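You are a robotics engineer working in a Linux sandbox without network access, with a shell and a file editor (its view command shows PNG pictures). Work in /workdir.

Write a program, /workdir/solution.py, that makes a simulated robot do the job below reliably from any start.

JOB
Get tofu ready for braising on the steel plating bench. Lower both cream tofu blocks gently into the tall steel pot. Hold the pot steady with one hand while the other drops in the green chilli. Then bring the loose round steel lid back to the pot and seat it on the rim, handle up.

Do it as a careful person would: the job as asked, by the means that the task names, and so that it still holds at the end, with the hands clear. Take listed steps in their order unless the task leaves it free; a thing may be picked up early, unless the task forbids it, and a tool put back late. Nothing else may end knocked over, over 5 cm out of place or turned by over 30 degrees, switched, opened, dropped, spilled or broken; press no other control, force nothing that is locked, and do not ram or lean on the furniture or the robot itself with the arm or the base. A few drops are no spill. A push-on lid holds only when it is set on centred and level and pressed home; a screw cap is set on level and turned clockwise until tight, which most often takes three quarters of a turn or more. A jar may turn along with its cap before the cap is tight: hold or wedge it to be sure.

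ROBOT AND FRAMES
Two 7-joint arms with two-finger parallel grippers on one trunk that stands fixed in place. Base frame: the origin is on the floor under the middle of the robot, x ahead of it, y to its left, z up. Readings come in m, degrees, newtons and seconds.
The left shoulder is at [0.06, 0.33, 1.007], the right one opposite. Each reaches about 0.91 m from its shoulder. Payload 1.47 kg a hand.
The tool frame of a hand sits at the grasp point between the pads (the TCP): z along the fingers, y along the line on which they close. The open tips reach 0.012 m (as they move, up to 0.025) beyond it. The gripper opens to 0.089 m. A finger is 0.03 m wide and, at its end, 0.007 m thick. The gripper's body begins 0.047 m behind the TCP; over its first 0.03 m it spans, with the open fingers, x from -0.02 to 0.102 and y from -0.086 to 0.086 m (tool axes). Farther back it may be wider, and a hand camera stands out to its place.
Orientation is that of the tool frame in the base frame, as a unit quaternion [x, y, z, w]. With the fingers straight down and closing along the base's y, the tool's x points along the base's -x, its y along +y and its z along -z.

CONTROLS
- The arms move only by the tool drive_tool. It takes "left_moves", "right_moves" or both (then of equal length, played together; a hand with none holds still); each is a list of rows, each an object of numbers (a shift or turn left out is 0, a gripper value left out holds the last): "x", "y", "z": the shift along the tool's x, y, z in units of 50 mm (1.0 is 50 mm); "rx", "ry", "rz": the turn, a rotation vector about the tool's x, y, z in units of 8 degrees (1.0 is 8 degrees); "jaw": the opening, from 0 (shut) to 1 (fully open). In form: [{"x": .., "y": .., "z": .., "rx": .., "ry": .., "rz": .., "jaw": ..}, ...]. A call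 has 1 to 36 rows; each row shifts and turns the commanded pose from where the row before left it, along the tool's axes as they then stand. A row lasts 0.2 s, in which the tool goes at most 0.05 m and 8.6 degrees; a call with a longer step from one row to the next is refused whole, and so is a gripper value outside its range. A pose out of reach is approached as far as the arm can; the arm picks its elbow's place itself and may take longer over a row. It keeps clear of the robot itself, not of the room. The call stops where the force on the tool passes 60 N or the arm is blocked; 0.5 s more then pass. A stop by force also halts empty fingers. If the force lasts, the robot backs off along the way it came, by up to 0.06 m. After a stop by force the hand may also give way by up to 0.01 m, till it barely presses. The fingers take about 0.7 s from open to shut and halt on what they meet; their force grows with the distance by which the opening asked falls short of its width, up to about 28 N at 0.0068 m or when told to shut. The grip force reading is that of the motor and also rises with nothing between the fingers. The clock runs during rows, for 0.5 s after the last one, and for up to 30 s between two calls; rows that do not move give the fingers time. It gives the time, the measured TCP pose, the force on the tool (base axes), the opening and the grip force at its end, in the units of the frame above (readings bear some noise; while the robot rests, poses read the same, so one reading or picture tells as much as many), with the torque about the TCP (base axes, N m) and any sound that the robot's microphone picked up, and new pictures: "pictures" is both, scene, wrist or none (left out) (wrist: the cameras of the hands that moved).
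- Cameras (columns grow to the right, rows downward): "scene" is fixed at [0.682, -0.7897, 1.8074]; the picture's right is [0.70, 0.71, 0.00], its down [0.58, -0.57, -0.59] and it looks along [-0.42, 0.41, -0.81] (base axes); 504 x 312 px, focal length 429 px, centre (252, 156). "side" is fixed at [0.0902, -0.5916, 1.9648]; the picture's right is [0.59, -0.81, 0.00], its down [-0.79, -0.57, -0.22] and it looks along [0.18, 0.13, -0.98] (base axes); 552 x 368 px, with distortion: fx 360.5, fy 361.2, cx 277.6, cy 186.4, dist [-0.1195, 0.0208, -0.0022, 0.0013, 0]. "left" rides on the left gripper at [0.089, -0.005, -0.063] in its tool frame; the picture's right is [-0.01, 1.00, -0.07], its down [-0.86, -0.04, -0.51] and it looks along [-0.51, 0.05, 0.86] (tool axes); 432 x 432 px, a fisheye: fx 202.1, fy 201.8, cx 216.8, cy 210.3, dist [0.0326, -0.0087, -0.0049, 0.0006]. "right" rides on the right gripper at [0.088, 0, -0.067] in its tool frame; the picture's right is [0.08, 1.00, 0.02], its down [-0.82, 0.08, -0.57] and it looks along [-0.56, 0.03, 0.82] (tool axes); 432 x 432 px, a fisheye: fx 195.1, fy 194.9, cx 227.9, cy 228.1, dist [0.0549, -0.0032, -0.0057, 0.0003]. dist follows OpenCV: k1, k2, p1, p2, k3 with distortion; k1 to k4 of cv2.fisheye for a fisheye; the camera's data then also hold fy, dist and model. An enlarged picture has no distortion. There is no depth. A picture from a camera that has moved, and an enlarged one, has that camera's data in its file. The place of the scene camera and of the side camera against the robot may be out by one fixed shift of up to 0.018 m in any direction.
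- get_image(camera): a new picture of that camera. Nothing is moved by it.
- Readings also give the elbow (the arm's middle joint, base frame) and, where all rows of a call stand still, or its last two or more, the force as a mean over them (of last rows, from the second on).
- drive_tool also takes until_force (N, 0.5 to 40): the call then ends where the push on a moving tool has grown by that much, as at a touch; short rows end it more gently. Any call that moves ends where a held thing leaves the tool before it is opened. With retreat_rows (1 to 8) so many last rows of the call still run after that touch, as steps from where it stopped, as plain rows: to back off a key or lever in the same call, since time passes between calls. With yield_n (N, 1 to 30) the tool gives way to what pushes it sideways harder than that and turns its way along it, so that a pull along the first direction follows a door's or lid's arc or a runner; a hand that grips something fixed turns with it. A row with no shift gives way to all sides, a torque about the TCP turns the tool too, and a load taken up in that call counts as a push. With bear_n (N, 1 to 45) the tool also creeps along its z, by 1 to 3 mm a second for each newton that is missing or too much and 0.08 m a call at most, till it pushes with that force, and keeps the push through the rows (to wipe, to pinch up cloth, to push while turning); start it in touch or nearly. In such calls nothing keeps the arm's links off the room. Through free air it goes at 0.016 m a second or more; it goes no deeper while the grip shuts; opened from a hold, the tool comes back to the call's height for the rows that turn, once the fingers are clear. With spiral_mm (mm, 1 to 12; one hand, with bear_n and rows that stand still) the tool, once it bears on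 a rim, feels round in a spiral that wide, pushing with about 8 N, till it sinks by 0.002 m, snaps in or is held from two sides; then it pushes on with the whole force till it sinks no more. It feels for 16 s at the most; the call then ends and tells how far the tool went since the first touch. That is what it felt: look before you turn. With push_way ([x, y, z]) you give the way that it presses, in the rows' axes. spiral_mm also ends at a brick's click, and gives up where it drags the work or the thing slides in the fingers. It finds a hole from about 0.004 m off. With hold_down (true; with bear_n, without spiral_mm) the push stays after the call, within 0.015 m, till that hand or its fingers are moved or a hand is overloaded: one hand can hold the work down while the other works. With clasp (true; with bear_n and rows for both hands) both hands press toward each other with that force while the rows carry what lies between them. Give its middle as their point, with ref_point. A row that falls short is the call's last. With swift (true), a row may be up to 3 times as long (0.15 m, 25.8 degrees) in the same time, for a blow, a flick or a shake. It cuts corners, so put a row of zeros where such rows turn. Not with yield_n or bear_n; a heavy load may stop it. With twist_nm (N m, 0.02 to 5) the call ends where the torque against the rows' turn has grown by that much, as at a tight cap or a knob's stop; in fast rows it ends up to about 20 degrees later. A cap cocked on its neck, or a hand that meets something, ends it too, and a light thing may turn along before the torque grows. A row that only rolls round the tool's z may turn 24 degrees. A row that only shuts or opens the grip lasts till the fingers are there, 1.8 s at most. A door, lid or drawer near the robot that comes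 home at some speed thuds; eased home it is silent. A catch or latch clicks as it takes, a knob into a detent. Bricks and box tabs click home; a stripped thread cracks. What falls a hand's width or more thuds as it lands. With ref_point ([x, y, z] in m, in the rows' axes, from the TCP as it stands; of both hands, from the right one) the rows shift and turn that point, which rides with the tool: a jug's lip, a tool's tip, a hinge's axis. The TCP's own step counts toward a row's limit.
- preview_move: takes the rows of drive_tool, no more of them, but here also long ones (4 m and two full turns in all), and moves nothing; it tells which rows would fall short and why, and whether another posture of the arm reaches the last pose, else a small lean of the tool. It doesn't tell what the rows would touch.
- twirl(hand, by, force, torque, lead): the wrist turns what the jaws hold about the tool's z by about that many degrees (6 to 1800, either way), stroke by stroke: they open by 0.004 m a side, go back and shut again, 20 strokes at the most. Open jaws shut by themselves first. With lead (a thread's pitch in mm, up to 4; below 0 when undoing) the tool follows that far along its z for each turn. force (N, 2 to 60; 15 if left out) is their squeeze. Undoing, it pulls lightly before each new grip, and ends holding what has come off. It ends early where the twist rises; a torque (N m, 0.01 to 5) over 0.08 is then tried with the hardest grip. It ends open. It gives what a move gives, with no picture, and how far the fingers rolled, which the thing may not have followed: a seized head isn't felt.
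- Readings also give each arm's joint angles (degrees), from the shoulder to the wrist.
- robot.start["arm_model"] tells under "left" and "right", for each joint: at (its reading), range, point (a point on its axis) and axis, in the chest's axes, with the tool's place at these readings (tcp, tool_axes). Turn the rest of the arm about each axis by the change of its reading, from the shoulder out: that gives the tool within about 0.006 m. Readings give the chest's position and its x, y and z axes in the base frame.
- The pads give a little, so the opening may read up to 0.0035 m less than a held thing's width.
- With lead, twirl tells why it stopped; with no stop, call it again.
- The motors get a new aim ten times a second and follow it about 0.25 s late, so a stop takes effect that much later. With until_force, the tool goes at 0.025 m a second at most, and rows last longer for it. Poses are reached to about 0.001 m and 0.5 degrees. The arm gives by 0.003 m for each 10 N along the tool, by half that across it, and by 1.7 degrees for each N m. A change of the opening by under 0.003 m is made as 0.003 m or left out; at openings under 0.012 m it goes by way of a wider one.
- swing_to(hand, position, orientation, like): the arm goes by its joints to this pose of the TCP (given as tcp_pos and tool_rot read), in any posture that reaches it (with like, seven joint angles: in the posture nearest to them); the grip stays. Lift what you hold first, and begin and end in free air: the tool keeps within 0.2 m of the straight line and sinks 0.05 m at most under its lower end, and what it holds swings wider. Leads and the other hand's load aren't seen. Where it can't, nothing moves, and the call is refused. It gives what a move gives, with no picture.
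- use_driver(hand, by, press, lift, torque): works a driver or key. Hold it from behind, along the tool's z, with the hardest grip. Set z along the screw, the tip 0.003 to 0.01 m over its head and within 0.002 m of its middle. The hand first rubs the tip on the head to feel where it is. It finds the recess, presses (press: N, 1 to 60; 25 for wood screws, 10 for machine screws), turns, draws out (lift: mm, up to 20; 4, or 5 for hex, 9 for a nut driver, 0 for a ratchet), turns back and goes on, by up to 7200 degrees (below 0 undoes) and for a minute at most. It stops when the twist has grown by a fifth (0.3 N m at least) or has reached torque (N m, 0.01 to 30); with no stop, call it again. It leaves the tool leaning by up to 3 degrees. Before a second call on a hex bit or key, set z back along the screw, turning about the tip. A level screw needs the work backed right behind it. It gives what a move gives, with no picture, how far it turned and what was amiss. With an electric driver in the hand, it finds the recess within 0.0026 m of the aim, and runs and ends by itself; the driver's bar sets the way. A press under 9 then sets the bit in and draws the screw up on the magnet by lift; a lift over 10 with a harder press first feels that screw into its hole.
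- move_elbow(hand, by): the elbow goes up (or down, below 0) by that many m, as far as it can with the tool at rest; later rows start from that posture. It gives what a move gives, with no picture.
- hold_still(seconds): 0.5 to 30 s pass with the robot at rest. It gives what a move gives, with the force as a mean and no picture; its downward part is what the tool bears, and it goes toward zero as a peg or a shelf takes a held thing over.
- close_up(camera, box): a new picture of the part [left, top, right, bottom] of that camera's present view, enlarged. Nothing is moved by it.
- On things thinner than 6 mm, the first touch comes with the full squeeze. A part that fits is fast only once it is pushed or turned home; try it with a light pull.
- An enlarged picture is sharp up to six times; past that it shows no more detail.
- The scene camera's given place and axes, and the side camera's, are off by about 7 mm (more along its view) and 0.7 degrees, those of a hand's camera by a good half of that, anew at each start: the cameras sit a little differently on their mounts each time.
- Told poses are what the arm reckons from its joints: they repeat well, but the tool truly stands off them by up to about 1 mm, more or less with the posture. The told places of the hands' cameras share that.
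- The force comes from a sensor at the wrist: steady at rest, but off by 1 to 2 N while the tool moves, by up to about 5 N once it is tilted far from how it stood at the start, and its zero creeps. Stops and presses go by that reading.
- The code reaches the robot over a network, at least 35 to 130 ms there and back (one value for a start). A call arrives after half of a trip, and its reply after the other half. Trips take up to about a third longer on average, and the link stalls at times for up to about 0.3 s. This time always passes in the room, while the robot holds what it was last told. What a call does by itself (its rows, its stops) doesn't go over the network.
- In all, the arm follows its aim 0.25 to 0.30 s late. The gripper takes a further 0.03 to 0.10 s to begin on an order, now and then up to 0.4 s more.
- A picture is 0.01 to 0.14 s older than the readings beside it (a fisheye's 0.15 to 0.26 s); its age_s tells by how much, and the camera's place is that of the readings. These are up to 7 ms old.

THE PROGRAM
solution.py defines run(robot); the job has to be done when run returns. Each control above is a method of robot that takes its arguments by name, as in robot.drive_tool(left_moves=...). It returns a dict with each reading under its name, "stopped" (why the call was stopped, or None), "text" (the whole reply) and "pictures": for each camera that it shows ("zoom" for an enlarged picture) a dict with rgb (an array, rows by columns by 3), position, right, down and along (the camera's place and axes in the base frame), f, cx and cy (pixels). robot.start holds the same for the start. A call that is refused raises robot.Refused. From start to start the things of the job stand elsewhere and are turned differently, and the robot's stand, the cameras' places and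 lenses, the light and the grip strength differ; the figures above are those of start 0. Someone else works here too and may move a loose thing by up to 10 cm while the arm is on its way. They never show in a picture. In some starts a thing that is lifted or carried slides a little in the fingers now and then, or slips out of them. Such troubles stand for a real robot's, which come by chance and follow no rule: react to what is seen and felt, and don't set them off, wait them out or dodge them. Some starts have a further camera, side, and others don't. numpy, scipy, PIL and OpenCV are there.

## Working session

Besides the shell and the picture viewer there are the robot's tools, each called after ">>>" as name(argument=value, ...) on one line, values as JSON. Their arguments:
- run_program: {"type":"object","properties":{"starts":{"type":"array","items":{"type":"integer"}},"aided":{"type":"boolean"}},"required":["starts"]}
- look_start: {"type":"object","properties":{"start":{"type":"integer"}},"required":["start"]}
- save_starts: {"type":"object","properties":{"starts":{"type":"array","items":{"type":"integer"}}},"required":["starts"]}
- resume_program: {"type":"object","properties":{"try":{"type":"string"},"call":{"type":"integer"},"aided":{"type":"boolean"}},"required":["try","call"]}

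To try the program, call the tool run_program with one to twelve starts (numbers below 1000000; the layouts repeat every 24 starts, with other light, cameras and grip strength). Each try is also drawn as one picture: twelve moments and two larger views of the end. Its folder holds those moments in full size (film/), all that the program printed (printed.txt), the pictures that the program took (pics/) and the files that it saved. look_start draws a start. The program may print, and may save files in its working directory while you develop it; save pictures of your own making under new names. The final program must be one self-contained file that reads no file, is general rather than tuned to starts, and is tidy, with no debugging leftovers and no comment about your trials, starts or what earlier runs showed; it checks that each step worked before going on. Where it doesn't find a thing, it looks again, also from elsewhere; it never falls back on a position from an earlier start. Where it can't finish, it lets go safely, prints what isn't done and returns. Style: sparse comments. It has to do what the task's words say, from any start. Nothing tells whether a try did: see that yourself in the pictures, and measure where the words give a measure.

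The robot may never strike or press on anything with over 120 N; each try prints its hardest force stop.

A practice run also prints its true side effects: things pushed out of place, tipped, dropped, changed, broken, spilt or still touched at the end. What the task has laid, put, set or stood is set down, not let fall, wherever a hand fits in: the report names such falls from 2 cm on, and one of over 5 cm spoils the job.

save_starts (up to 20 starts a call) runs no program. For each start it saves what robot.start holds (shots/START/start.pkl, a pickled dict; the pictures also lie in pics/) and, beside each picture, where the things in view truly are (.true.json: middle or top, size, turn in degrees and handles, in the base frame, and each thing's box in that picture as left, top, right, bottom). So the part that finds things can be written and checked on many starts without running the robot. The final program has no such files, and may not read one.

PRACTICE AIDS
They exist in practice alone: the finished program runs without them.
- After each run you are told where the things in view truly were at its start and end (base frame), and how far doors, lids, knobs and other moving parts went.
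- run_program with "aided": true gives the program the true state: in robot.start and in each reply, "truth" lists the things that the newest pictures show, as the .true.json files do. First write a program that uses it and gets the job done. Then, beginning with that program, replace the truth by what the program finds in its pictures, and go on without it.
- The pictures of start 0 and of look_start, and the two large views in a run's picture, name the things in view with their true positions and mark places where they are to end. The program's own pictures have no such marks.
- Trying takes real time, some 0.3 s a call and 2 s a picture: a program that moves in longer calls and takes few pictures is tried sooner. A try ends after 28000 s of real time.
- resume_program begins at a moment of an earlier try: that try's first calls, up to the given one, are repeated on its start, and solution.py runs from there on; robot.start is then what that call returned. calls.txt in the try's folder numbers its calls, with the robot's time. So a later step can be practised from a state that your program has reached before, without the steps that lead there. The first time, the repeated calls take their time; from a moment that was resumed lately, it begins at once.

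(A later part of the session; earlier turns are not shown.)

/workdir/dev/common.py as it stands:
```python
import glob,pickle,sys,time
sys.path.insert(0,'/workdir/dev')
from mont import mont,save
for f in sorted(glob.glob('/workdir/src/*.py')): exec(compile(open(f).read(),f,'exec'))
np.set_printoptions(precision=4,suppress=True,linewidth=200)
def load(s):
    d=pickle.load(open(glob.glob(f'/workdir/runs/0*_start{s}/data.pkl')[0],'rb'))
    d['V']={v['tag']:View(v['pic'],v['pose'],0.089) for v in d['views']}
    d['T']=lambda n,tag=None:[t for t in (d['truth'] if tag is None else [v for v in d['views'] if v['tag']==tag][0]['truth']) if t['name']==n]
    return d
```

```bash
cd /workdir && ls -la runs/010_start124 runs/008_start0 shots/0 shots/0/pics v pics | head -100; ls /tmp/mount* | wc -l; cat dev/e5.py dev/mont.py dev/t_ortho.py dev/showd.py dev/summ.py; python3 dev/summ.py
```

```text
pics:
total 8
drwxr-xr-x 2 agent agent 4096 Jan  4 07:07 .
drwxr-xr-x 9 agent agent 4096 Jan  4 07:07 ..

runs/008_start0:
total 1636
drwxr-xr-x  2 agent agent    4096 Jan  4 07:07 .
drwxr-xr-x 31 agent agent    4096 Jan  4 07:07 ..
-rw-r--r--  1 agent agent     973 Jan  1  1970 calls.txt
-rw-r--r--  1 agent agent 1642510 Jan  1  1970 film.png
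-rw-r--r--  1 agent agent    5840 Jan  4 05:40 printed.txt
-rw-r--r--  1 agent agent    7915 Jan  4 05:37 solution.py

runs/010_start124:
total 13088
drwxr-xr-x  2 agent agent     4096 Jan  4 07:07 .
drwxr-xr-x 31 agent agent     4096 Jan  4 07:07 ..
-rw-r--r--  1 agent agent      862 Jan  1  1970 calls.txt
-rw-r--r--  1 agent agent 11772590 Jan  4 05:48 data.pkl
-rw-r--r--  1 agent agent  1601122 Jan  1  1970 film.png
-rw-r--r--  1 agent agent     1355 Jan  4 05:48 log.txt
-rw-r--r--  1 agent agent        0 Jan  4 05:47 printed.txt
-rw-r--r--  1 agent agent     6754 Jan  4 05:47 solution.py

shots/0:
total 2168
drwxr-xr-x  3 agent agent    4096 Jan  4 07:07 .
drwxr-xr-x 36 agent agent    4096 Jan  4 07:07 ..
drwxr-xr-x  2 agent agent    4096 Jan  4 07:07 pics
-rw-r--r--  1 agent agent 2206258 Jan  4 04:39 start.pkl

shots/0/pics:
total 1124
drwxr-xr-x 2 agent agent   4096 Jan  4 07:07 .
drwxr-xr-x 3 agent agent   4096 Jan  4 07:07 ..
-rw-r--r-- 1 agent agent    275 Jan  1  1970 000_left.json
-rw-r--r-- 1 agent agent 250912 Jan  1  1970 000_left.png
-rw-r--r-- 1 agent agent   1022 Jan  1  1970 000_left.true.json
-rw-r--r-- 1 agent agent    275 Jan  1  1970 000_right.json
-rw-r--r-- 1 agent agent 304532 Jan  1  1970 000_right.png
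-rw-r--r-- 1 agent agent   1050 Jan  1  1970 000_right.true.json
-rw-r--r-- 1 agent agent    195 Jan  1  1970 000_scene.json
-rw-r--r-- 1 agent agent 237007 Jan  1  1970 000_scene.png
-rw-r--r-- 1 agent agent   1052 Jan  1  1970 000_scene.true.json
-rw-r--r-- 1 agent agent    278 Jan  1  1970 000_side.json
-rw-r--r-- 1 agent agent 311090 Jan  1  1970 000_side.png
-rw-r--r-- 1 agent agent   1050 Jan  1  1970 000_side.true.json

v:
total 15092
drwxr-xr-x 2 agent agent    4096 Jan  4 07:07 .
drwxr-xr-x 9 agent agent    4096 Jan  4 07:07 ..
-rw-r--r-- 1 agent agent  505307 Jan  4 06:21 a.png
-rw-r--r-- 1 agent agent 3474367 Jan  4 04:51 scene_a.png
-rw-r--r-- 1 agent agent 3432982 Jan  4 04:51 scene_b.png
-rw-r--r-- 1 agent agent 3955906 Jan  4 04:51 side_a.png
-rw-r--r-- 1 agent agent 4066577 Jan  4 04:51 side_b.png
24
import sys
def run(robot):
    sys.stdout = open("log.txt","w")
    b = B(robot); T = robot.start['truth']
    pot = b.truth('soup pot')[0]; pc = np.array(pot['centre']); bench = pot['foot_top_z'][0]
    h = 'left' if pc[1] > 0 else 'right'; far = 'right' if h == 'left' else 'left'; sg = 1 if h == 'left' else -1
    S = np.array([0.06, 0.33*sg, 1.007]); ch = Chain(robot.start, h)
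    data = dict(start=robot.start, hand=h, views=[], truth=T)
    b.swing(far, [0.33, -0.33*sg, 1.25], down(-10*sg))
    cmd = [None]
    def snap(tag, zoom=None):
        b.last = robot.hold_still(seconds=0.5)
        r = robot.get_image(camera=h)
        data['views'].append(dict(tag=tag, pic=r['pictures'][h], pose=b.pose(h), truth=r.get('truth'), gap=b.last[h+'_finger_gap']))
        if zoom:
            r = robot.close_up(camera=h, box=zoom)
            data['views'].append(dict(tag=tag+'_zoom', pic=r['pictures']['zoom'], pose=b.pose(h), truth=r.get('truth')))
    def look(tag, cam, yaw, tilt, zoom=None):
        R = down(yaw, tilt); p = np.array(cam) - R @ [0.088, 0, -0.065]
        q, e = ch.natural(p, R)
        if e > 1e-3: print('unreachable', tag); return
        try: b.swing(h, p, R)
        except robot.Refused as x: print('refused', tag, x); return
        snap(tag, zoom)
    az = np.degrees(np.arctan2(*(pc-S)[1::-1]))
    mid = S + (pc-S)*np.array([1,1,0]); 
    for k,(dy, tilt, z) in enumerate([(0, 25, 0.47), (70, 5, 0.45), (140, 30, 0.45), (-70, 5, 0.45), (-140, 30, 0.45)]):
        u = down(az+dy)[:,0]
        look('survey%d'%k, [pc[0]+0.11*u[0], pc[1]+0.11*u[1], bench+z], az+dy, tilt)
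    def azim(c): return np.degrees(np.arctan2(*(np.array(c)-S)[1::-1]))
    for k,t in enumerate(b.__class__(robot).truth('tofu block')+[x for x in T if x['name'] in ('chilli','pot lid')]):
        c = np.array(t['centre']); a = azim(c)
        for j,(dy,tilt) in enumerate([(50,20),(-50,20)]):
            u = down(a+dy)[:,0]
            look('%s%d_%d'%(t['name'].split()[-1] if 'lid' in t['name'] else t['name'].split()[0],k,j), [c[0]+0.05*u[0], c[1]+0.05*u[1], bench+0.33], a+dy, tilt, zoom=[126,120,306,300] if j==0 else None)
    pickle.dump(data, open('data.pkl','wb'))
import pickle,sys,numpy as np,cv2
def mont(ims,cols,labels=None):
    h=max(i.shape[0] for i in ims); w=max(i.shape[1] for i in ims)
    rows=(len(ims)+cols-1)//cols
    M=np.zeros((rows*h,cols*w,3),np.uint8)
    for k,i in enumerate(ims):
        i=np.ascontiguousarray(i).copy()
        if i.ndim==2: i=np.dstack([i]*3)
        if labels: cv2.putText(i,str(labels[k]),(5,20),0,0.6,(255,255,0),2)
        M[k//cols*h:k//cols*h+i.shape[0],k%cols*w:k%cols*w+i.shape[1]]=i
    return M
def save(n,M): cv2.imwrite(n,M[...,::-1])
if __name__=='__main__':
    cam=sys.argv[1]; ss=[int(x) for x in sys.argv[3:]]
    ims=[pickle.load(open(f'shots/{s}/start.pkl','rb'))['pictures'][cam]['rgb'] for s in ss]
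    save(sys.argv[2],mont(ims,3,ss))
from common import *
# measure handle geometry: average rectified pictures in the object's frame
def rect(v,c,yaw,z,half,res=0.0008):
    a=np.arange(-half,half,res); A,B=np.meshgrid(a,a)
    P=at_height(c,z)+A[...,None]*heading(yaw)+B[...,None]*heading(yaw+90)
    px=v.project(P); im=v.sample(v.rgb,px); e=v.sample(np.sqrt((v.tensor[...,0]+v.tensor[...,2])/v.grain),px); return im,np.minimum(e,12),v.sees(P)
acc={}
for s in range(120,144):
    d=load(s); V=d['V']
    m,n=calibrate(list(V.values()))
    pickle.dump(m,open(f'/tmp/mount{s}.pkl','wb'))
    for k,v in V.items():
        v.correct(m)
        for name,dz,half in (('soup pot',0.145,0.14),('soup pot',0.18,0.14),('pot lid',0.035,0.14),('pot lid',0.003,0.14)):
            T=d['T'](name,k)
            if not T or ('pot' in name[-3:])!=('survey' in k) or (name=='pot lid' and 'lid' not in k): continue
            t=T[0]; im,e,ok=rect(v,t['centre'],t['yaw'],t['foot_top_z'][0]+dz,half)
            a=acc.setdefault((name,dz),[0,0]); a[0]=a[0]+e*ok; a[1]=a[1]+ok
ims=[]
for k,(a,n) in acc.items():
    im=a/np.maximum(n,1); im=(255*im/im.max()).astype('u1'); im=np.dstack([im]*3)
    for g in np.arange(-0.12,0.121,0.02):
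        i=int((g+0.14)/0.0008); im[i,::4]=(0,200,255); im[::4,i]=(0,200,255)
    ims.append(im)
    if 'pot' in k[0][-3:] and k[1]==0.18 or k[1]==0.003:
        x=np.arange(-0.14,0.14,0.0008); r=np.hypot(*np.meshgrid(x,x)); e=a/np.maximum(n,1)
        print(k,[(round(q*1000),round(float(e[abs(r-q)<0.0005].mean()),1)) for q in np.arange(0.068,0.088,0.001)])
save('../v/a.png',mont(ims,4,list(acc)))
import sys,pickle,cv2
sys.path.insert(0,'dev')
from mont import mont,save
d=pickle.load(open(sys.argv[1]+'/data.pkl','rb'))
V=[v for v in d['views'] if any(k in v['tag'] for k in sys.argv[2:])]
save('v/a.png',mont([v['pic']['rgb'] for v in V],4,[v['tag'] for v in V]))
for v in V[-1:]: print({k:x for k,x in v['pic'].items() if k!='rgb'})
import pickle, json, glob, sys, os, numpy as np
def truth(s):
    out=[]
    for f in sorted(glob.glob(f'shots/{s}/pics/*.true.json')):
        for t in json.load(open(f))['things']:
            if not any(o['name']==t['name'] and np.allclose(o['centre'],t['centre'],atol=2e-3) for o in out): out.append(t)
    return out
if __name__=='__main__':
  for s in sorted(int(x) for x in os.listdir('shots')):
    d=pickle.load(open(f'shots/{s}/start.pkl','rb'))
    print('==',s,list(d['pictures']),'L',d['left_tcp_pos'],'R',d['right_tcp_pos'],'chest',d['chest position'], 'scene',d['pictures']['scene']['position'],d['pictures']['scene']['rgb'].shape)
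    for t in sorted(truth(s),key=lambda t:t['name']):
        if 'corners' in t:
            c=np.array(t['corners']); a=c[1]-c[0]; b=c[2]-c[1]
            print('   ',t['name'],t['centre'],'dims %.3f %.3f'%(np.linalg.norm(a),np.linalg.norm(b)),'yaw %.0f'%np.degrees(np.arctan2(a[1],a[0])),t['top_z'])
        else: print('   ',t['name'],t['centre'],t.get('size'),t.get('yaw'),t.get('foot_top_z'),t.get('handles'))
== 0 ['scene', 'right', 'left', 'side'] L [0.3197, -0.0204, 1.1894] R [0.2665, -0.2874, 1.2578] chest [0.0001, -0.0, 1.0068] scene [ 0.682  -0.7897  1.8074] (312, 504, 3)
    chilli [0.562, -0.183, 0.829] [0.123, 0.018, 0.02] -128.0 [0.819, 0.839] None
    pot lid [0.065, -0.669, 0.839] [0.164, 0.164, 0.04] -112.0 [0.819, 0.859] [[0.065, -0.669, 0.854]]
    soup pot [0.385, -0.459, 0.909] [0.246, 0.156, 0.18] 83.0 [0.819, 0.999] [[0.37, -0.576, 0.964], [0.4, -0.342, 0.964]]
    tofu block [0.524, -0.366, 0.834] dims 0.068 0.048 yaw -49 0.848
    tofu block [0.623, -0.277, 0.834] dims 0.068 0.047 yaw -46 0.849
== 1 ['scene', 'right', 'left', 'side'] L [0.3154, -0.0578, 1.1832] R [0.2435, -0.3067, 1.2663] chest [-0.0001, -0.0, 1.007] scene [ 0.3149 -1.0235  1.7001] (312, 504, 3)
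    chilli [0.536, -0.165, 0.822] [0.123, 0.018, 0.02] -124.0 [0.812, 0.832] None
    pot lid [0.159, -0.637, 0.832] [0.164, 0.164, 0.04] 115.0 [0.812, 0.852] [[0.159, -0.637, 0.847]]
    soup pot [0.403, -0.518, 0.902] [0.246, 0.156, 0.18] 144.0 [0.812, 0.992] [[0.499, -0.587, 0.957], [0.308, -0.449, 0.957]]
    tofu block [0.534, -0.345, 0.827] dims 0.068 0.047 yaw -45 0.842
    tofu block [0.629, -0.252, 0.827] dims 0.067 0.047 yaw -42 0.843
== 2 ['scene', 'right', 'left', 'side'] L [0.3154, -0.0579, 1.1965] R [0.3485, -0.4783, 1.2234] chest [-0.0, -0.0002, 1.007] scene [ 0.948  -0.0281  1.5437] (312, 504, 3)
    chilli [0.583, -0.355, 0.835] [0.123, 0.018, 0.02] -139.0 [0.825, 0.845] None
    pot lid [0.076, -0.688, 0.846] [0.164, 0.164, 0.04] -39.0 [0.825, 0.866] [[0.076, -0.688, 0.86]]
    soup pot [0.426, -0.439, 0.915] [0.246, 0.156, 0.18] -35.0 [0.825, 1.005] [[0.33, -0.371, 0.97], [0.523, -0.506, 0.97]]
    tofu block [0.541, -0.309, 0.84] dims 0.068 0.047 yaw -45 0.855
    tofu block [0.634, -0.218, 0.84] dims 0.068 0.048 yaw -43 0.855
== 3 ['scene', 'right', 'left', 'side'] L [0.3166, -0.0469, 1.1899] R [0.2585, -0.3838, 1.2324] chest [-0.0, 0.0, 1.0069] scene [ 1.0689 -0.3261  1.5383] (312, 504, 3)
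    chilli [0.56, -0.065, 0.828] [0.123, 0.018, 0.02] 129.0 [0.818, 0.838] None
    pot lid [0.262, -0.527, 0.838] [0.164, 0.164, 0.04] 159.0 [0.818, 0.858] [[0.262, -0.527, 0.853]]
    soup pot [0.424, -0.371, 0.908] [0.246, 0.156, 0.18] 125.0 [0.818, 0.998] [[0.491, -0.468, 0.963], [0.357, -0.273, 0.963]]
    tofu block [0.557, -0.275, 0.833] dims 0.068 0.049 yaw -41 0.848
    tofu block [0.644, -0.175, 0.833] dims 0.068 0.047 yaw -37 0.849
== 4 ['scene', 'right', 'left', 'side'] L [0.3182, -0.0411, 1.1873] R [0.3154, -0.4891, 1.2581] chest [0.0, 0.0, 1.0071] scene [ 0.4415 -0.9745  1.7289] (312, 504, 3)
    chilli [0.671, -0.092, 0.826] [0.123, 0.018, 0.02] -168.0 [0.816, 0.836] None
    pot lid [0.208, -0.606, 0.836] [0.164, 0.164, 0.04] -66.0 [0.816, 0.856] [[0.208, -0.606, 0.851]]
    soup pot [0.427, -0.389, 0.906] [0.246, 0.156, 0.18] -38.0 [0.816, 0.996] [[0.334, -0.316, 0.961], [0.519, -0.462, 0.961]]
    tofu block [0.57, -0.334, 0.831] dims 0.067 0.048 yaw -42 0.846
    tofu block [0.657, -0.239, 0.832] dims 0.069 0.048 yaw -41 0.848
== 5 ['scene', 'right', 'left', 'side'] L [0.3199, -0.0177, 1.1819] R [0.2917, -0.3992, 1.2988] chest [0.0, 0.0, 1.0069] scene [ 0.8738 -0.2595  1.7091] (312, 504, 3)
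    chilli [0.44, -0.276, 0.821] [0.123, 0.018, 0.02] 25.0 [0.811, 0.831] None
    pot lid [0.114, -0.615, 0.831] [0.164, 0.164, 0.04] 137.0 [0.811, 0.851] [[0.114, -0.615, 0.846]]
    soup pot [0.402, -0.486, 0.901] [0.246, 0.156, 0.18] -34.0 [0.811, 0.991] [[0.303, -0.421, 0.956], [0.5, -0.551, 0.956]]
    tofu block [0.546, -0.352, 0.826] dims 0.067 0.047 yaw -47 0.84
    tofu block [0.642, -0.262, 0.826] dims 0.049 0.066 yaw 39 0.842
== 6 ['scene', 'right', 'left', 'side'] L [0.3204, -0.0088, 1.211] R [0.3642, -0.4952, 1.2658] chest [0.0002, -0.0001, 1.0069] scene [ 0.9676 -0.3398  1.8301] (312, 504, 3)
    chilli [0.747, -0.196, 0.825] [0.123, 0.018, 0.02] -11.0 [0.815, 0.835] None
    pot lid [0.114, -0.646, 0.835] [0.164, 0.164, 0.04] -147.0 [0.815, 0.855] [[0.114, -0.646, 0.85]]
    soup pot [0.415, -0.459, 0.905] [0.246, 0.156, 0.18] 151.0 [0.815, 0.995] [[0.518, -0.516, 0.96], [0.312, -0.402, 0.96]]
    tofu block [0.576, -0.309, 0.83] dims 0.068 0.048 yaw -45 0.845
    tofu block [0.667, -0.217, 0.83] dims 0.067 0.047 yaw -42 0.845
== 7 ['scene', 'right', 'left', 'side'] L [0.3185, -0.0297, 1.1981] R [0.2713, -0.2824, 1.3012] chest [-0.0001, -0.0001, 1.007] scene [ 0.8752 -0.4734  1.7412] (312, 504, 3)
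    chilli [0.598, -0.373, 0.837] [0.123, 0.018, 0.02] 133.0 [0.827, 0.847] None
    pot lid [0.09, -0.712, 0.847] [0.164, 0.164, 0.04] -46.0 [0.827, 0.867] [[0.09, -0.712, 0.862]]
    soup pot [0.334, -0.494, 0.917] [0.246, 0.156, 0.18] 123.0 [0.827, 1.007] [[0.398, -0.594, 0.972], [0.27, -0.395, 0.972]]
    tofu block [0.542, -0.369, 0.842] dims 0.068 0.048 yaw -50 0.856
    tofu block [0.641, -0.286, 0.842] dims 0.068 0.047 yaw -47 0.856
== 8 ['scene', 'right', 'left', 'side'] L [0.3142, -0.0623, 1.1913] R [0.26, -0.2925, 1.2777] chest [0.0, -0.0001, 1.007] scene [ 0.9254 -0.4866  1.7561] (312, 504, 3)
    chilli [0.573, -0.16, 0.83] [0.123, 0.018, 0.02] 24.0 [0.82, 0.84] None
    pot lid [0.146, -0.641, 0.84] [0.164, 0.164, 0.04] -106.0 [0.82, 0.86] [[0.146, -0.641, 0.855]]
    soup pot [0.452, -0.454, 0.91] [0.246, 0.156, 0.18] 123.0 [0.82, 1.0] [[0.516, -0.553, 0.965], [0.389, -0.354, 0.965]]
    tofu block [0.547, -0.304, 0.835] dims 0.067 0.048 yaw -41 0.85
    tofu block [0.632, -0.207, 0.836] dims 0.068 0.049 yaw -37 0.851
== 9 ['scene', 'right', 'left', 'side'] L [0.3177, -0.0415, 1.1828] R [0.3461, -0.5305, 1.2136] chest [-0.0003, -0.0001, 1.007] scene [ 0.9319 -0.3873  1.6498] (312, 504, 3)
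    chilli [0.524, -0.222, 0.822] [0.123, 0.018, 0.02] -56.0 [0.812, 0.832] None
    pot lid [0.102, -0.614, 0.832] [0.164, 0.164, 0.04] 131.0 [0.812, 0.852] [[0.102, -0.614, 0.847]]
    soup pot [0.409, -0.483, 0.902] [0.246, 0.156, 0.18] 29.0 [0.812, 0.992] [[0.306, -0.541, 0.957], [0.512, -0.425, 0.957]]
    takeaway tray [0.307, -0.758, 0.836] [0.2, 0.135, 0.036] -136.0 [0.818, 0.854] None
    tofu block [0.519, -0.336, 0.827] dims 0.068 0.048 yaw -46 0.841
    tofu block [0.611, -0.24, 0.827] dims 0.067 0.047 yaw -43 0.841
== 10 ['scene', 'right', 'left', 'side'] L [0.4586, -0.064, 1.1835] R [0.2468, -0.3039, 1.2927] chest [-0.0, -0.0, 1.0071] scene [ 0.9246 -0.5305  1.6915] (312, 504, 3)
    chilli [0.514, -0.474, 0.823] [0.123, 0.018, 0.02] -63.0 [0.813, 0.833] None
    pot lid [0.157, -0.61, 0.833] [0.164, 0.164, 0.04] -172.0 [0.813, 0.853] [[0.157, -0.61, 0.848]]
    soup pot [0.418, -0.536, 0.903] [0.246, 0.156, 0.18] 128.0 [0.813, 0.993] [[0.491, -0.629, 0.958], [0.345, -0.444, 0.958]]
    tofu block [0.533, -0.396, 0.828] dims 0.068 0.048 yaw -50 0.842
    tofu block [0.633, -0.31, 0.828] dims 0.069 0.048 yaw -48 0.842
== 11 ['scene', 'right', 'left', 'side'] L [0.2419, 0.3078, 1.3003] R [0.3183, 0.0315, 1.1884] chest [-0.0001, 0.0, 1.0072] scene [0.2858 0.8629 1.8345] (312, 504, 3)
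    chilli [0.216, 0.6, 0.827] [0.123, 0.018, 0.02] -34.0 [0.817, 0.837] None
    pot lid [0.72, -0.048, 0.837] [0.164, 0.164, 0.04] -79.0 [0.817, 0.857] [[0.72, -0.048, 0.852]]
    soup pot [0.568, 0.412, 0.907] [0.246, 0.156, 0.18] 22.0 [0.817, 0.997] [[0.459, 0.368, 0.962], [0.677, 0.456, 0.962]]
    tofu block [0.403, 0.486, 0.832] dims 0.068 0.048 yaw 40 0.846
    tofu block [0.32, 0.586, 0.832] dims 0.068 0.047 yaw 43 0.846
== 12 ['scene', 'right', 'left', 'side'] L [0.3155, -0.0555, 1.2291] R [0.2726, -0.2815, 1.2502] chest [0.0002, 0.0, 1.007] scene [0.7918 0.152  1.6941] (312, 504, 3)
    chilli [0.673, -0.225, 0.839] [0.123, 0.018, 0.02] -160.0 [0.829, 0.849] None
    pot lid [0.1, -0.675, 0.849] [0.164, 0.164, 0.04] -179.0 [0.829, 0.869] [[0.1, -0.675, 0.864]]
    soup pot [0.401, -0.507, 0.919] [0.246, 0.156, 0.18] -47.0 [0.829, 1.009] [[0.322, -0.42, 0.974], [0.481, -0.594, 0.974]]
    tofu block [0.508, -0.411, 0.844] dims 0.068 0.048 yaw -49 0.859
    tofu block [0.612, -0.323, 0.845] dims 0.048 0.067 yaw 41 0.86
== 13 ['scene', 'right', 'left', 'side'] L [0.3197, -0.0197, 1.1869] R [0.3316, -0.4343, 1.2332] chest [0.0001, 0.0001, 1.0069] scene [ 0.499 -0.983  1.712] (312, 504, 3)
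    chilli [0.596, -0.1, 0.826] [0.123, 0.018, 0.02] 159.0 [0.816, 0.836] None
    pot lid [0.188, -0.627, 0.836] [0.164, 0.164, 0.04] -142.0 [0.816, 0.856] [[0.188, -0.627, 0.851]]
    soup pot [0.422, -0.47, 0.906] [0.246, 0.156, 0.18] -57.0 [0.816, 0.996] [[0.358, -0.371, 0.961], [0.486, -0.569, 0.961]]
    tofu block [0.549, -0.29, 0.831] dims 0.067 0.048 yaw -40 0.845
    tofu block [0.632, -0.193, 0.832] dims 0.067 0.047 yaw -39 0.847
== 14 ['scene', 'right', 'left', 'side'] L [0.3157, -0.0555, 1.1835] R [0.3375, -0.4081, 1.224] chest [0.0, -0.0, 1.007] scene [0.9789 0.0241 1.6006] (312, 504, 3)
    chilli [0.588, -0.092, 0.822] [0.123, 0.018, 0.02] -142.0 [0.812, 0.832] None
    pot lid [0.12, -0.682, 0.832] [0.164, 0.164, 0.04] 57.0 [0.812, 0.853] [[0.12, -0.682, 0.847]]
    soup pot [0.385, -0.393, 0.902] [0.246, 0.156, 0.18] -111.0 [0.812, 0.992] [[0.426, -0.282, 0.957], [0.343, -0.503, 0.957]]
    tofu block [0.565, -0.299, 0.827] dims 0.068 0.048 yaw -41 0.842
    tofu block [0.648, -0.2, 0.829] dims 0.068 0.048 yaw -40 0.845
== 15 ['scene', 'right', 'left', 'side'] L [0.3205, -0.0007, 1.1861] R [0.2599, -0.2931, 1.2991] chest [-0.0, 0.0, 1.0069] scene [ 0.9777 -0.3794  1.6533] (312, 504, 3)
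    chilli [0.535, -0.226, 0.825] [0.123, 0.018, 0.02] 175.0 [0.815, 0.835] None
    pot lid [0.003, -0.708, 0.835] [0.164, 0.164, 0.04] 132.0 [0.815, 0.856] [[0.003, -0.708, 0.85]]
    soup pot [0.464, -0.538, 0.905] [0.246, 0.156, 0.18] 147.0 [0.815, 0.995] [[0.563, -0.603, 0.96], [0.366, -0.473, 0.96]]
    tofu block [0.532, -0.344, 0.83] dims 0.068 0.047 yaw -46 0.845
    tofu block [0.624, -0.252, 0.83] dims 0.069 0.048 yaw -44 0.845
== 16 ['scene', 'right', 'left', 'side'] L [0.3205, -0.0087, 1.1824] R [0.2901, -0.2636, 1.2936] chest [0.0001, -0.0001, 1.0069] scene [0.5743 0.4666 1.6055] (312, 504, 3)
    chilli [0.707, -0.029, 0.821] [0.123, 0.018, 0.02] 128.0 [0.811, 0.831] None
    pot lid [0.272, -0.491, 0.832] [0.164, 0.164, 0.04] -42.0 [0.811, 0.852] [[0.272, -0.491, 0.846]]
    soup pot [0.538, -0.264, 0.901] [0.246, 0.156, 0.18] -167.0 [0.811, 0.991] [[0.653, -0.238, 0.956], [0.423, -0.29, 0.956]]
    tofu block [0.706, -0.182, 0.826] dims 0.069 0.047 yaw -44 0.841
    tofu block [0.797, -0.091, 0.827] dims 0.068 0.048 yaw -41 0.842
== 17 ['scene', 'right', 'left', 'side'] L [0.3143, -0.0602, 1.1963] R [0.3398, -0.4608, 1.2751] chest [-0.0001, -0.0001, 1.0071] scene [ 0.9391 -0.3828  1.6803] (312, 504, 3)
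    chilli [0.301, -0.364, 0.836] [0.123, 0.018, 0.02] 3.0 [0.826, 0.846] None
    pot lid [0.115, -0.644, 0.846] [0.164, 0.164, 0.04] 74.0 [0.826, 0.866] [[0.115, -0.644, 0.861]]
    soup pot [0.424, -0.532, 0.916] [0.246, 0.156, 0.18] 113.0 [0.826, 1.006] [[0.47, -0.641, 0.971], [0.378, -0.423, 0.971]]
    tofu block [0.521, -0.342, 0.841] dims 0.068 0.047 yaw -46 0.855
    tofu block [0.615, -0.251, 0.841] dims 0.068 0.047 yaw -43 0.856
== 18 ['scene', 'right', 'left', 'side'] L [0.3204, -0.0066, 1.2026] R [0.355, -0.3939, 1.21] chest [0.0001, 0.0001, 1.0071] scene [-0.0498 -0.7226  1.7853] (312, 504, 3)
    chilli [0.574, -0.16, 0.821] [0.123, 0.018, 0.02] 47.0 [0.811, 0.831] None
    pot lid [0.192, -0.633, 0.831] [0.164, 0.164, 0.04] 160.0 [0.811, 0.851] [[0.192, -0.633, 0.846]]
    soup pot [0.434, -0.552, 0.901] [0.246, 0.156, 0.18] 139.0 [0.811, 0.991] [[0.523, -0.63, 0.956], [0.345, -0.475, 0.956]]
    tofu block [0.531, -0.388, 0.826] dims 0.068 0.048 yaw -45 0.841
    tofu block [0.621, -0.294, 0.827] dims 0.067 0.048 yaw -46 0.842
== 19 ['scene', 'right', 'left', 'side'] L [0.3193, -0.0264, 1.1866] R [0.377, -0.4705, 1.235] chest [-0.0002, 0.0003, 1.0069] scene [ 1.0734 -0.4451  2.0462] (312, 504, 3)
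    chilli [0.292, -0.469, 0.825] [0.123, 0.018, 0.02] 42.0 [0.815, 0.835] None
    pot lid [0.081, -0.67, 0.835] [0.164, 0.164, 0.04] -156.0 [0.815, 0.855] [[0.081, -0.67, 0.85]]
    soup pot [0.415, -0.613, 0.905] [0.246, 0.156, 0.18] 104.0 [0.815, 0.995] [[0.442, -0.727, 0.96], [0.387, -0.498, 0.96]]
    tofu block [0.5, -0.433, 0.83] dims 0.067 0.048 yaw -49 0.845
    tofu block [0.597, -0.347, 0.831] dims 0.068 0.047 yaw -42 0.847
== 20 ['scene', 'right', 'left', 'side'] L [0.3203, -0.0137, 1.1938] R [0.2534, -0.2987, 1.3022] chest [0.0, -0.0, 1.007] scene [ 0.8227 -0.5631  1.7158] (312, 504, 3)
    chilli [0.442, -0.274, 0.832] [0.123, 0.018, 0.02] -164.0 [0.822, 0.842] None
    pot lid [0.047, -0.764, 0.842] [0.164, 0.164, 0.04] 33.0 [0.822, 0.862] [[0.047, -0.764, 0.857]]
    soup pot [0.305, -0.457, 0.912] [0.246, 0.156, 0.18] -141.0 [0.822, 1.002] [[0.397, -0.382, 0.967], [0.214, -0.532, 0.967]]
    tofu block [0.471, -0.379, 0.837] dims 0.069 0.048 yaw -42 0.852
    tofu block [0.558, -0.283, 0.837] dims 0.067 0.048 yaw -40 0.852
== 21 ['scene', 'right', 'left', 'side'] L [0.3203, -0.001, 1.1999] R [0.2531, -0.3876, 1.2362] chest [0.0001, 0.0001, 1.007] scene [ 0.8096 -0.9401  1.5927] (312, 504, 3)
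    chilli [0.596, -0.58, 0.839] [0.123, 0.018, 0.02] 58.0 [0.829, 0.849] None
    pot lid [-0.066, -0.524, 0.849] [0.164, 0.164, 0.04] 176.0 [0.829, 0.869] [[-0.066, -0.524, 0.864]]
    soup pot [0.152, -0.574, 0.919] [0.246, 0.156, 0.18] 117.0 [0.829, 1.009] [[0.205, -0.68, 0.974], [0.099, -0.469, 0.974]]
    tofu block [0.348, -0.633, 0.844] dims 0.068 0.048 yaw -97 0.858
    tofu block [0.477, -0.648, 0.844] dims 0.068 0.048 yaw -93 0.858
== 22 ['scene', 'right', 'left', 'side'] L [0.3146, -0.0598, 1.1954] R [0.241, -0.3096, 1.2969] chest [0.0001, 0.0001, 1.0069] scene [ 0.4481 -0.9308  1.7372] (312, 504, 3)
    chilli [0.694, -0.07, 0.835] [0.123, 0.018, 0.02] 177.0 [0.824, 0.845] None
    pot lid [0.234, -0.567, 0.845] [0.164, 0.164, 0.04] 61.0 [0.824, 0.865] [[0.234, -0.567, 0.859]]
    soup pot [0.43, -0.391, 0.915] [0.246, 0.156, 0.18] 58.0 [0.824, 1.005] [[0.368, -0.491, 0.969], [0.492, -0.29, 0.969]]
    tofu block [0.57, -0.284, 0.839] dims 0.068 0.048 yaw -41 0.854
    tofu block [0.656, -0.186, 0.84] dims 0.068 0.048 yaw -38 0.855
== 23 ['scene', 'right', 'left', 'side'] L [0.3192, -0.0293, 1.1986] R [0.3019, -0.4336, 1.2426] chest [-0.0001, -0.0001, 1.0071] scene [ 0.6317 -0.8618  1.8274] (312, 504, 3)
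    chilli [0.624, -0.041, 0.838] [0.123, 0.018, 0.02] -172.0 [0.828, 0.848] None
    pot lid [0.193, -0.636, 0.848] [0.164, 0.164, 0.04] 88.0 [0.828, 0.868] [[0.193, -0.636, 0.863]]
    soup pot [0.475, -0.398, 0.918] [0.246, 0.156, 0.18] -41.0 [0.828, 1.008] [[0.386, -0.321, 0.973], [0.565, -0.474, 0.973]]
    tofu block [0.559, -0.263, 0.843] dims 0.068 0.048 yaw -38 0.857
    tofu block [0.638, -0.16, 0.843] dims 0.069 0.047 yaw -35 0.858
== 24 ['scene', 'right', 'left', 'side'] L [0.315, -0.0591, 1.1901] R [0.257, -0.2954, 1.3135] chest [0.0, -0.0001, 1.0069] scene [ 1.0158 -0.1399  1.5485] (312, 504, 3)
    chilli [0.562, -0.183, 0.829] [0.123, 0.018, 0.02] -128.0 [0.819, 0.839] None
    pot lid [0.065, -0.669, 0.839] [0.164, 0.164, 0.04] -112.0 [0.819, 0.859] [[0.065, -0.669, 0.854]]
    soup pot [0.385, -0.459, 0.909] [0.246, 0.156, 0.18] 83.0 [0.819, 0.999] [[0.37, -0.576, 0.964], [0.4, -0.342, 0.964]]
    tofu block [0.524, -0.366, 0.834] dims 0.068 0.048 yaw -49 0.848
    tofu block [0.623, -0.277, 0.834] dims 0.068 0.047 yaw -46 0.849
== 25 ['scene', 'right', 'left', 'side'] L [0.3171, -0.0457, 1.1831] R [0.2646, -0.2887, 1.2247] chest [-0.0, 0.0, 1.0069] scene [ 0.8021 -0.6739  1.759 ] (312, 504, 3)
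    chilli [0.536, -0.165, 0.822] [0.123, 0.018, 0.02] -124.0 [0.812, 0.832] None
    pot lid [0.159, -0.637, 0.832] [0.164, 0.164, 0.04] 115.0 [0.812, 0.852] [[0.159, -0.637, 0.847]]
    soup pot [0.403, -0.518, 0.902] [0.246, 0.156, 0.18] 144.0 [0.812, 0.992] [[0.499, -0.587, 0.957], [0.308, -0.449, 0.957]]
    tofu block [0.534, -0.345, 0.827] dims 0.068 0.047 yaw -45 0.842
    tofu block [0.629, -0.252, 0.827] dims 0.067 0.047 yaw -42 0.843
== 35 ['scene', 'right', 'left', 'side'] L [0.2548, 0.2974, 1.279] R [0.3175, 0.038, 1.2149] chest [-0.0001, -0.0, 1.0071] scene [0.0063 0.8861 1.6691] (312, 504, 3)
    chilli [0.216, 0.6, 0.827] [0.123, 0.018, 0.02] -34.0 [0.817, 0.837] None
    pot lid [0.72, -0.048, 0.837] [0.164, 0.164, 0.04] -79.0 [0.817, 0.857] [[0.72, -0.048, 0.852]]
    soup pot [0.568, 0.412, 0.907] [0.246, 0.156, 0.18] 22.0 [0.817, 0.997] [[0.459, 0.368, 0.962], [0.677, 0.456, 0.962]]
    tofu block [0.403, 0.486, 0.832] dims 0.068 0.048 yaw 40 0.846
    tofu block [0.32, 0.586, 0.832] dims 0.068 0.047 yaw 43 0.846
== 40 ['scene', 'right', 'left', 'side'] L [0.3181, 0.0379, 1.1827] R [0.2804, -0.2731, 1.2251] chest [-0.0001, -0.0, 1.007] scene [1.1247e+00 9.0000e-04 2.0751e+00] (312, 504, 3)
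    chilli [0.707, -0.029, 0.821] [0.123, 0.018, 0.02] 128.0 [0.811, 0.831] None
    pot lid [0.272, -0.491, 0.832] [0.164, 0.164, 0.04] -42.0 [0.811, 0.852] [[0.272, -0.491, 0.846]]
    soup pot [0.538, -0.264, 0.901] [0.246, 0.156, 0.18] -167.0 [0.811, 0.991] [[0.653, -0.238, 0.956], [0.423, -0.29, 0.956]]
    tofu block [0.706, -0.182, 0.826] dims 0.069 0.047 yaw -44 0.841
    tofu block [0.797, -0.091, 0.827] dims 0.068 0.048 yaw -41 0.842
== 45 ['scene', 'right', 'left', 'side'] L [0.3194, -0.017, 1.1998] R [0.3528, -0.4128, 1.2526] chest [0.0, -0.0001, 1.0069] scene [-0.151  -0.9769  1.6754] (312, 504, 3)
    chilli [0.596, -0.58, 0.839] [0.123, 0.018, 0.02] 58.0 [0.829, 0.849] None
    pot lid [-0.066, -0.524, 0.849] [0.164, 0.164, 0.04] 176.0 [0.829, 0.869] [[-0.066, -0.524, 0.864]]
    soup pot [0.152, -0.574, 0.919] [0.246, 0.156, 0.18] 117.0 [0.829, 1.009] [[0.205, -0.68, 0.974], [0.099, -0.469, 0.974]]
    tofu block [0.348, -0.633, 0.844] dims 0.068 0.048 yaw -97 0.858
    tofu block [0.477, -0.648, 0.844] dims 0.068 0.048 yaw -93 0.858
== 48 ['scene', 'right', 'left', 'side'] L [0.3179, -0.0416, 1.2208] R [0.27, -0.3765, 1.2966] chest [0.0001, 0.0, 1.0068] scene [ 0.259  -1.008   1.7825] (312, 504, 3)
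    chilli [0.562, -0.183, 0.829] [0.123, 0.018, 0.02] -128.0 [0.819, 0.839] None
    pot lid [0.065, -0.669, 0.839] [0.164, 0.164, 0.04] -112.0 [0.819, 0.859] [[0.065, -0.669, 0.854]]
    soup pot [0.385, -0.459, 0.909] [0.246, 0.156, 0.18] 83.0 [0.819, 0.999] [[0.37, -0.576, 0.964], [0.4, -0.342, 0.964]]
    tofu block [0.524, -0.366, 0.834] dims 0.068 0.048 yaw -49 0.848
    tofu block [0.623, -0.277, 0.834] dims 0.068 0.047 yaw -46 0.849
== 49 ['scene', 'right', 'left', 'side'] L [0.3185, -0.0366, 1.2084] R [0.2518, -0.2998, 1.2716] chest [0.0001, -0.0001, 1.0069] scene [ 0.1391 -0.9403  1.7431] (312, 504, 3)
    chilli [0.536, -0.165, 0.822] [0.123, 0.018, 0.02] -124.0 [0.812, 0.832] None
    pot lid [0.159, -0.637, 0.832] [0.164, 0.164, 0.04] 115.0 [0.812, 0.852] [[0.159, -0.637, 0.847]]
    soup pot [0.403, -0.518, 0.902] [0.246, 0.156, 0.18] 144.0 [0.812, 0.992] [[0.499, -0.587, 0.957], [0.308, -0.449, 0.957]]
    tofu block [0.534, -0.345, 0.827] dims 0.068 0.047 yaw -45 0.842
    tofu block [0.629, -0.252, 0.827] dims 0.067 0.047 yaw -42 0.843
== 72 ['scene', 'right', 'left', 'side'] L [0.3189, -0.0369, 1.1901] R [0.2602, -0.292, 1.3131] chest [-0.0, 0.0, 1.0069] scene [ 0.9519 -0.1337  1.6317] (312, 504, 3)
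    chilli [0.562, -0.183, 0.829] [0.123, 0.018, 0.02] -128.0 [0.819, 0.839] None
    pot lid [0.065, -0.669, 0.839] [0.164, 0.164, 0.04] -112.0 [0.819, 0.859] [[0.065, -0.669, 0.854]]
    soup pot [0.385, -0.459, 0.909] [0.246, 0.156, 0.18] 83.0 [0.819, 0.999] [[0.37, -0.576, 0.964], [0.4, -0.342, 0.964]]
    tofu block [0.524, -0.366, 0.834] dims 0.068 0.048 yaw -49 0.848
    tofu block [0.623, -0.277, 0.834] dims 0.068 0.047 yaw -46 0.849
== 1000 ['scene', 'right', 'left', 'side'] L [0.3914, 0.017, 1.278] R [0.2891, -0.2644, 1.2095] chest [0.0001, 0.0001, 1.0071] scene [ 1.0692 -0.0651  1.6683] (312, 504, 3)
    chilli [0.707, -0.029, 0.821] [0.123, 0.018, 0.02] 128.0 [0.811, 0.831] None
    pot lid [0.272, -0.491, 0.832] [0.164, 0.164, 0.04] -42.0 [0.811, 0.852] [[0.272, -0.491, 0.846]]
    soup pot [0.538, -0.264, 0.901] [0.246, 0.156, 0.18] -167.0 [0.811, 0.991] [[0.653, -0.238, 0.956], [0.423, -0.29, 0.956]]
    tofu block [0.706, -0.182, 0.826] dims 0.069 0.047 yaw -44 0.841
    tofu block [0.797, -0.091, 0.827] dims 0.068 0.048 yaw -41 0.842
== 1001 ['scene', 'right', 'left', 'side'] L [0.3202, -0.0106, 1.2351] R [0.2521, -0.388, 1.2529] chest [0.0001, 0.0, 1.0069] scene [0.7384 0.134  1.5835] (312, 504, 3)
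    chilli [0.301, -0.364, 0.836] [0.123, 0.018, 0.02] 3.0 [0.826, 0.846] None
    pot lid [0.115, -0.644, 0.846] [0.164, 0.164, 0.04] 74.0 [0.826, 0.866] [[0.115, -0.644, 0.861]]
    soup pot [0.424, -0.532, 0.916] [0.246, 0.156, 0.18] 113.0 [0.826, 1.006] [[0.47, -0.641, 0.971], [0.378, -0.423, 0.971]]
    tofu block [0.521, -0.342, 0.841] dims 0.068 0.047 yaw -46 0.855
    tofu block [0.615, -0.251, 0.841] dims 0.068 0.047 yaw -43 0.856
```

```bash
cd /workdir && python3 -c "
import pickle
d=pickle.load(open('runs/010_start124/data.pkl','rb'))
for t in d['truth']: print(t)
print(d['start']['arm_model'])
print({k:v for k,v in d['start']['pictures']['scene'].items() if k!='rgb'})
"; cat dev/e4.py
```

```text
{'name': 'tofu block', 'centre': [0.57, -0.334, 0.831], 'corners': [[0.529, -0.33, 0.832], [0.579, -0.375, 0.832], [0.611, -0.339, 0.83], [0.561, -0.294, 0.832]], 'top_z': 0.846}
{'name': 'soup pot', 'centre': [0.435, -0.393, 0.906], 'size': [0.246, 0.156, 0.18], 'yaw': -39.0, 'tilt': 0, 'foot_top_z': [0.816, 0.996], 'handles': [[0.343, -0.32, 0.961], [0.527, -0.467, 0.961]]}
{'name': 'tofu block', 'centre': [0.657, -0.238, 0.832], 'corners': [[0.617, -0.234, 0.82], [0.668, -0.279, 0.831], [0.697, -0.241, 0.831], [0.646, -0.198, 0.834]], 'top_z': 0.848}
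{'name': 'chilli', 'centre': [0.671, -0.092, 0.826], 'size': [0.123, 0.018, 0.02], 'yaw': -168.0, 'tilt': 0, 'foot_top_z': [0.816, 0.836]}
{'name': 'pot lid', 'centre': [0.208, -0.606, 0.836], 'size': [0.164, 0.164, 0.04], 'yaw': -66.0, 'tilt': 0, 'foot_top_z': [0.816, 0.856], 'handles': [[0.208, -0.606, 0.851]]}
{'left': {'at': [49.86, 0.63, 5.89, 79.62, -0.07, 99.79, -124.26], 'range': [[-175.0, 175.0], [-116.0, 118.0], [-175.0, 175.0], [-3.0, 181.0], [-175.0, 175.0], [-95.0, 178.0], [-175.0, 175.0]], 'point': [[0.06, 0.33, 0.0], [0.06, 0.33, 0.0], [0.0621, 0.3275, 0.293], [0.0916, 0.2842, 0.2924], [0.2743, 0.0161, 0.4268], [0.2743, 0.0161, 0.4268], [0.3171, -0.0467, 0.3298]], 'axis': [[0.0, 0.0, -1.0], [0.7644, 0.6447, 0.0], [-0.0071, 0.0084, -0.9999], [0.8266, 0.5629, -0.0011], [-0.5549, 0.8145, -0.1695], [0.8264, 0.563, 0.0001], [0.0003, -0.0005, 1.0]], 'slides': [False, False, False, False, False, False, False], 'tcp': [0.3171, -0.0466, 0.18], 'tool_axes': [[-1.0, -0.0001, 0.0003], [-0.0001, 1.0, 0.0005], [-0.0003, 0.0005, -1.0]]}, 'right': {'at': [57.52, -39.16, -17.65, 92.03, -13.53, 125.1, -144.18], 'range': [[-175.0, 175.0], [-116.0, 118.0], [-175.0, 175.0], [-3.0, 181.0], [-175.0, 175.0], [-95.0, 178.0], [-175.0, 175.0]], 'point': [[0.06, -0.33, 0.0], [0.06, -0.33, 0.0], [-0.0393, -0.4861, 0.2272], [-0.0051, -0.4619, 0.2588], [0.1979, -0.3378, 0.517], [0.1979, -0.3378, 0.517], [0.2594, -0.2934, 0.4199]], 'axis': [[0.0, 0.0, 1.0], [-0.8436, 0.537, 0.0], [-0.3391, -0.5327, 0.7754], [-0.6777, 0.71, 0.1914], [0.6641, 0.4792, 0.5738], [-0.585, 0.811, -0.0002], [-0.0011, -0.001, -1.0]], 'slides': [False, False, False, False, False, False, False], 'tcp': [0.2593, -0.2935, 0.2701], 'tool_axes': [[-1.0, 0.0003, 0.0011], [0.0003, 1.0, -0.001], [-0.0011, -0.001, -1.0]]}}
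{'position': array([0.6728, 0.1271, 1.8294]), 'right': array([-0.8127,  0.5827,  0.    ]), 'down': array([ 0.5159,  0.7194, -0.4651]), 'along': array([-0.271 , -0.3779, -0.8853]), 'f': 346.6, 'cx': 252.0, 'cy': 156.0, 'age_s': 0.047}
def axes(t):
    c = np.array(t['corners']); a = c[1]-c[0]; e = c[2]-c[1]
    if np.linalg.norm(a) < np.linalg.norm(e): a, e = e, a
    yaw = np.degrees(np.arctan2(a[1], a[0]))
    return yaw+180 if np.cos(np.radians(yaw+45)) < 0 else yaw
def run(robot):
    b = B(robot); h='right'
    pot = b.truth('soup pot')[0]; tofus = sorted(b.truth('tofu block'), key=lambda t: np.linalg.norm(np.array(t['centre'])-pot['centre']))
    chilli = b.truth('chilli')[0]; lid = b.truth('pot lid')[0]
    pc = np.array(pot['centre']); rim = pot['foot_top_z'][1]; bench = pot['foot_top_z'][0]
    t = tofus[0]; yaw = axes(t); ctr = np.array(t['centre']); u = down(yaw)[:,0]
    R = down(yaw, 50)
    g = ctr - 0.012*u + [0,0,0.004]
    tcp = g - 0.012*R[:,2]
    b.swing(h, [tcp[0]-0.05*u[0], tcp[1]-0.05*u[1], 1.1], R); b.jaw(h,0.062)
    b.move(h, tcp-0.06*R[:,2], R, pictures='both')
    b.move(h, tcp, R, step=0.01, until_force=5, pictures='both')
    b.jaw(h, 0.051); b.jaw(h, 0.0445)
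    b.move(h, tcp+[0,0,0.07], R, step=0.02, pictures='wrist'); b.tofu()
    R2 = down(yaw, -40)
    spot = ctr - 0.05*u; spot[2] = bench+0.034
    rel = R.T@(ctr-tcp); tcp2 = spot - R2@rel
    b.move(h, tcp2+[0,0,0.04], R2, pictures='both'); b.tofu()
    b.move(h, tcp2+[0,0,-0.006], R2, step=0.002, until_force=1.5, pictures='wrist')
    b.jaw(h, 0.062)
    b.move(h, tcp2-0.05*R2[:,2]+[0,0,0.03], R2, step=0.02, pictures='both'); b.tofu()
    t = min(b.truth('tofu block'), key=lambda t: np.linalg.norm(t['centre']-spot)); ctr = np.array(t['centre']); print(t)
    R3 = down(yaw+90, 10)
    top = bench+0.068; tip = np.array([ctr[0],ctr[1],top-0.018]); tcp = tip-0.0237*R3[:,2]
    b.move(h, tcp+[0,0,0.08], R3, jaw=0.045/0.089, pictures='both')
    b.move(h, tcp, R3, step=0.01, until_force=3, pictures='wrist')
    for gap in (0.034,0.031,0.028): b.jaw(h,gap)
    b.move(h, tcp+[0,0,0.03], R3, step=0.01)
    b.move(h, [tcp[0],tcp[1],rim+0.11], R3, pictures='both'); b.tofu()
    R4 = down(pot['yaw']-90, 10); p = pc+0.025*down(pot['yaw']-90)[:,0]
    b.move(h, [p[0],p[1],rim+0.11], R4, pictures='wrist')
    b.move(h, [p[0],p[1],rim-0.02], R4, step=0.02)
    b.move(h, [p[0],p[1],rim-0.11], R4, step=0.003, until_force=1.5, pictures='both')
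    b.tofu(); print('depth', rim-b.pose(h)[0][2])
    b.jaw(h,0.034)
    b.move(h, [p[0],p[1],rim+0.11], R4, step=0.02, pictures='both'); b.tofu()
    # chilli: full squeeze
    c = np.array(chilli['centre']); R = down(chilli['yaw']+180)
    b.move(h, [c[0],c[1],1.1], R, jaw=0.045/0.089)
    b.move(h, [c[0],c[1],bench+0.0275], R, step=0.03, pictures='wrist')
    for gap in (0.024,0.021,0.018,0.015,0.012,0): b.jaw(h,gap)
    b.jaw(h,0.07)
    # tofu 2: by its length, squeezed in steps, lifted
    t = tofus[1]; yaw = axes(t); ctr = np.array(t['centre']); R = down(yaw+90)
    b.move(h, [c[0],c[1],0.95], None, jaw=0.082/0.089)
    tcp = ctr+0.010*R[:,0]+[0,0,0.008]
    b.move(h, tcp+[0,0,0.07], R, pictures='wrist')
    b.move(h, tcp, R, step=0.01, until_force=4, pictures='wrist')
    for gap in (0.072,0.069,0.066,0.063): b.jaw(h,gap)
    b.move(h, tcp+[0,0,0.06], R, step=0.01, pictures='both'); b.tofu(); print(b.truth('tongs'))
    for gap in (0.060,0.057,0.054,0.051): b.jaw(h,gap)
    b.move(h, tcp+[-0.05,0.05,0.06], R, step=0.01)
    b.jaw(h,0.085)
    b.move(h, tcp+[0,0,0.2], R, pictures='both'); b.tofu()
```

```bash
cd /workdir && python3 dev/showd.py runs/010_start124 survey tofu lid3_0
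```

```text
{'position': array([ 0.256 , -0.6123,  1.1469]), 'right': array([-0.1997, -0.9782, -0.058 ]), 'down': array([-0.957,  0.182,  0.226]), 'along': array([-0.2104,  0.1005, -0.9724]), 'f': 352.0, 'cx': 224.3, 'cy': 253.1, 'age_s': 0.215}
```

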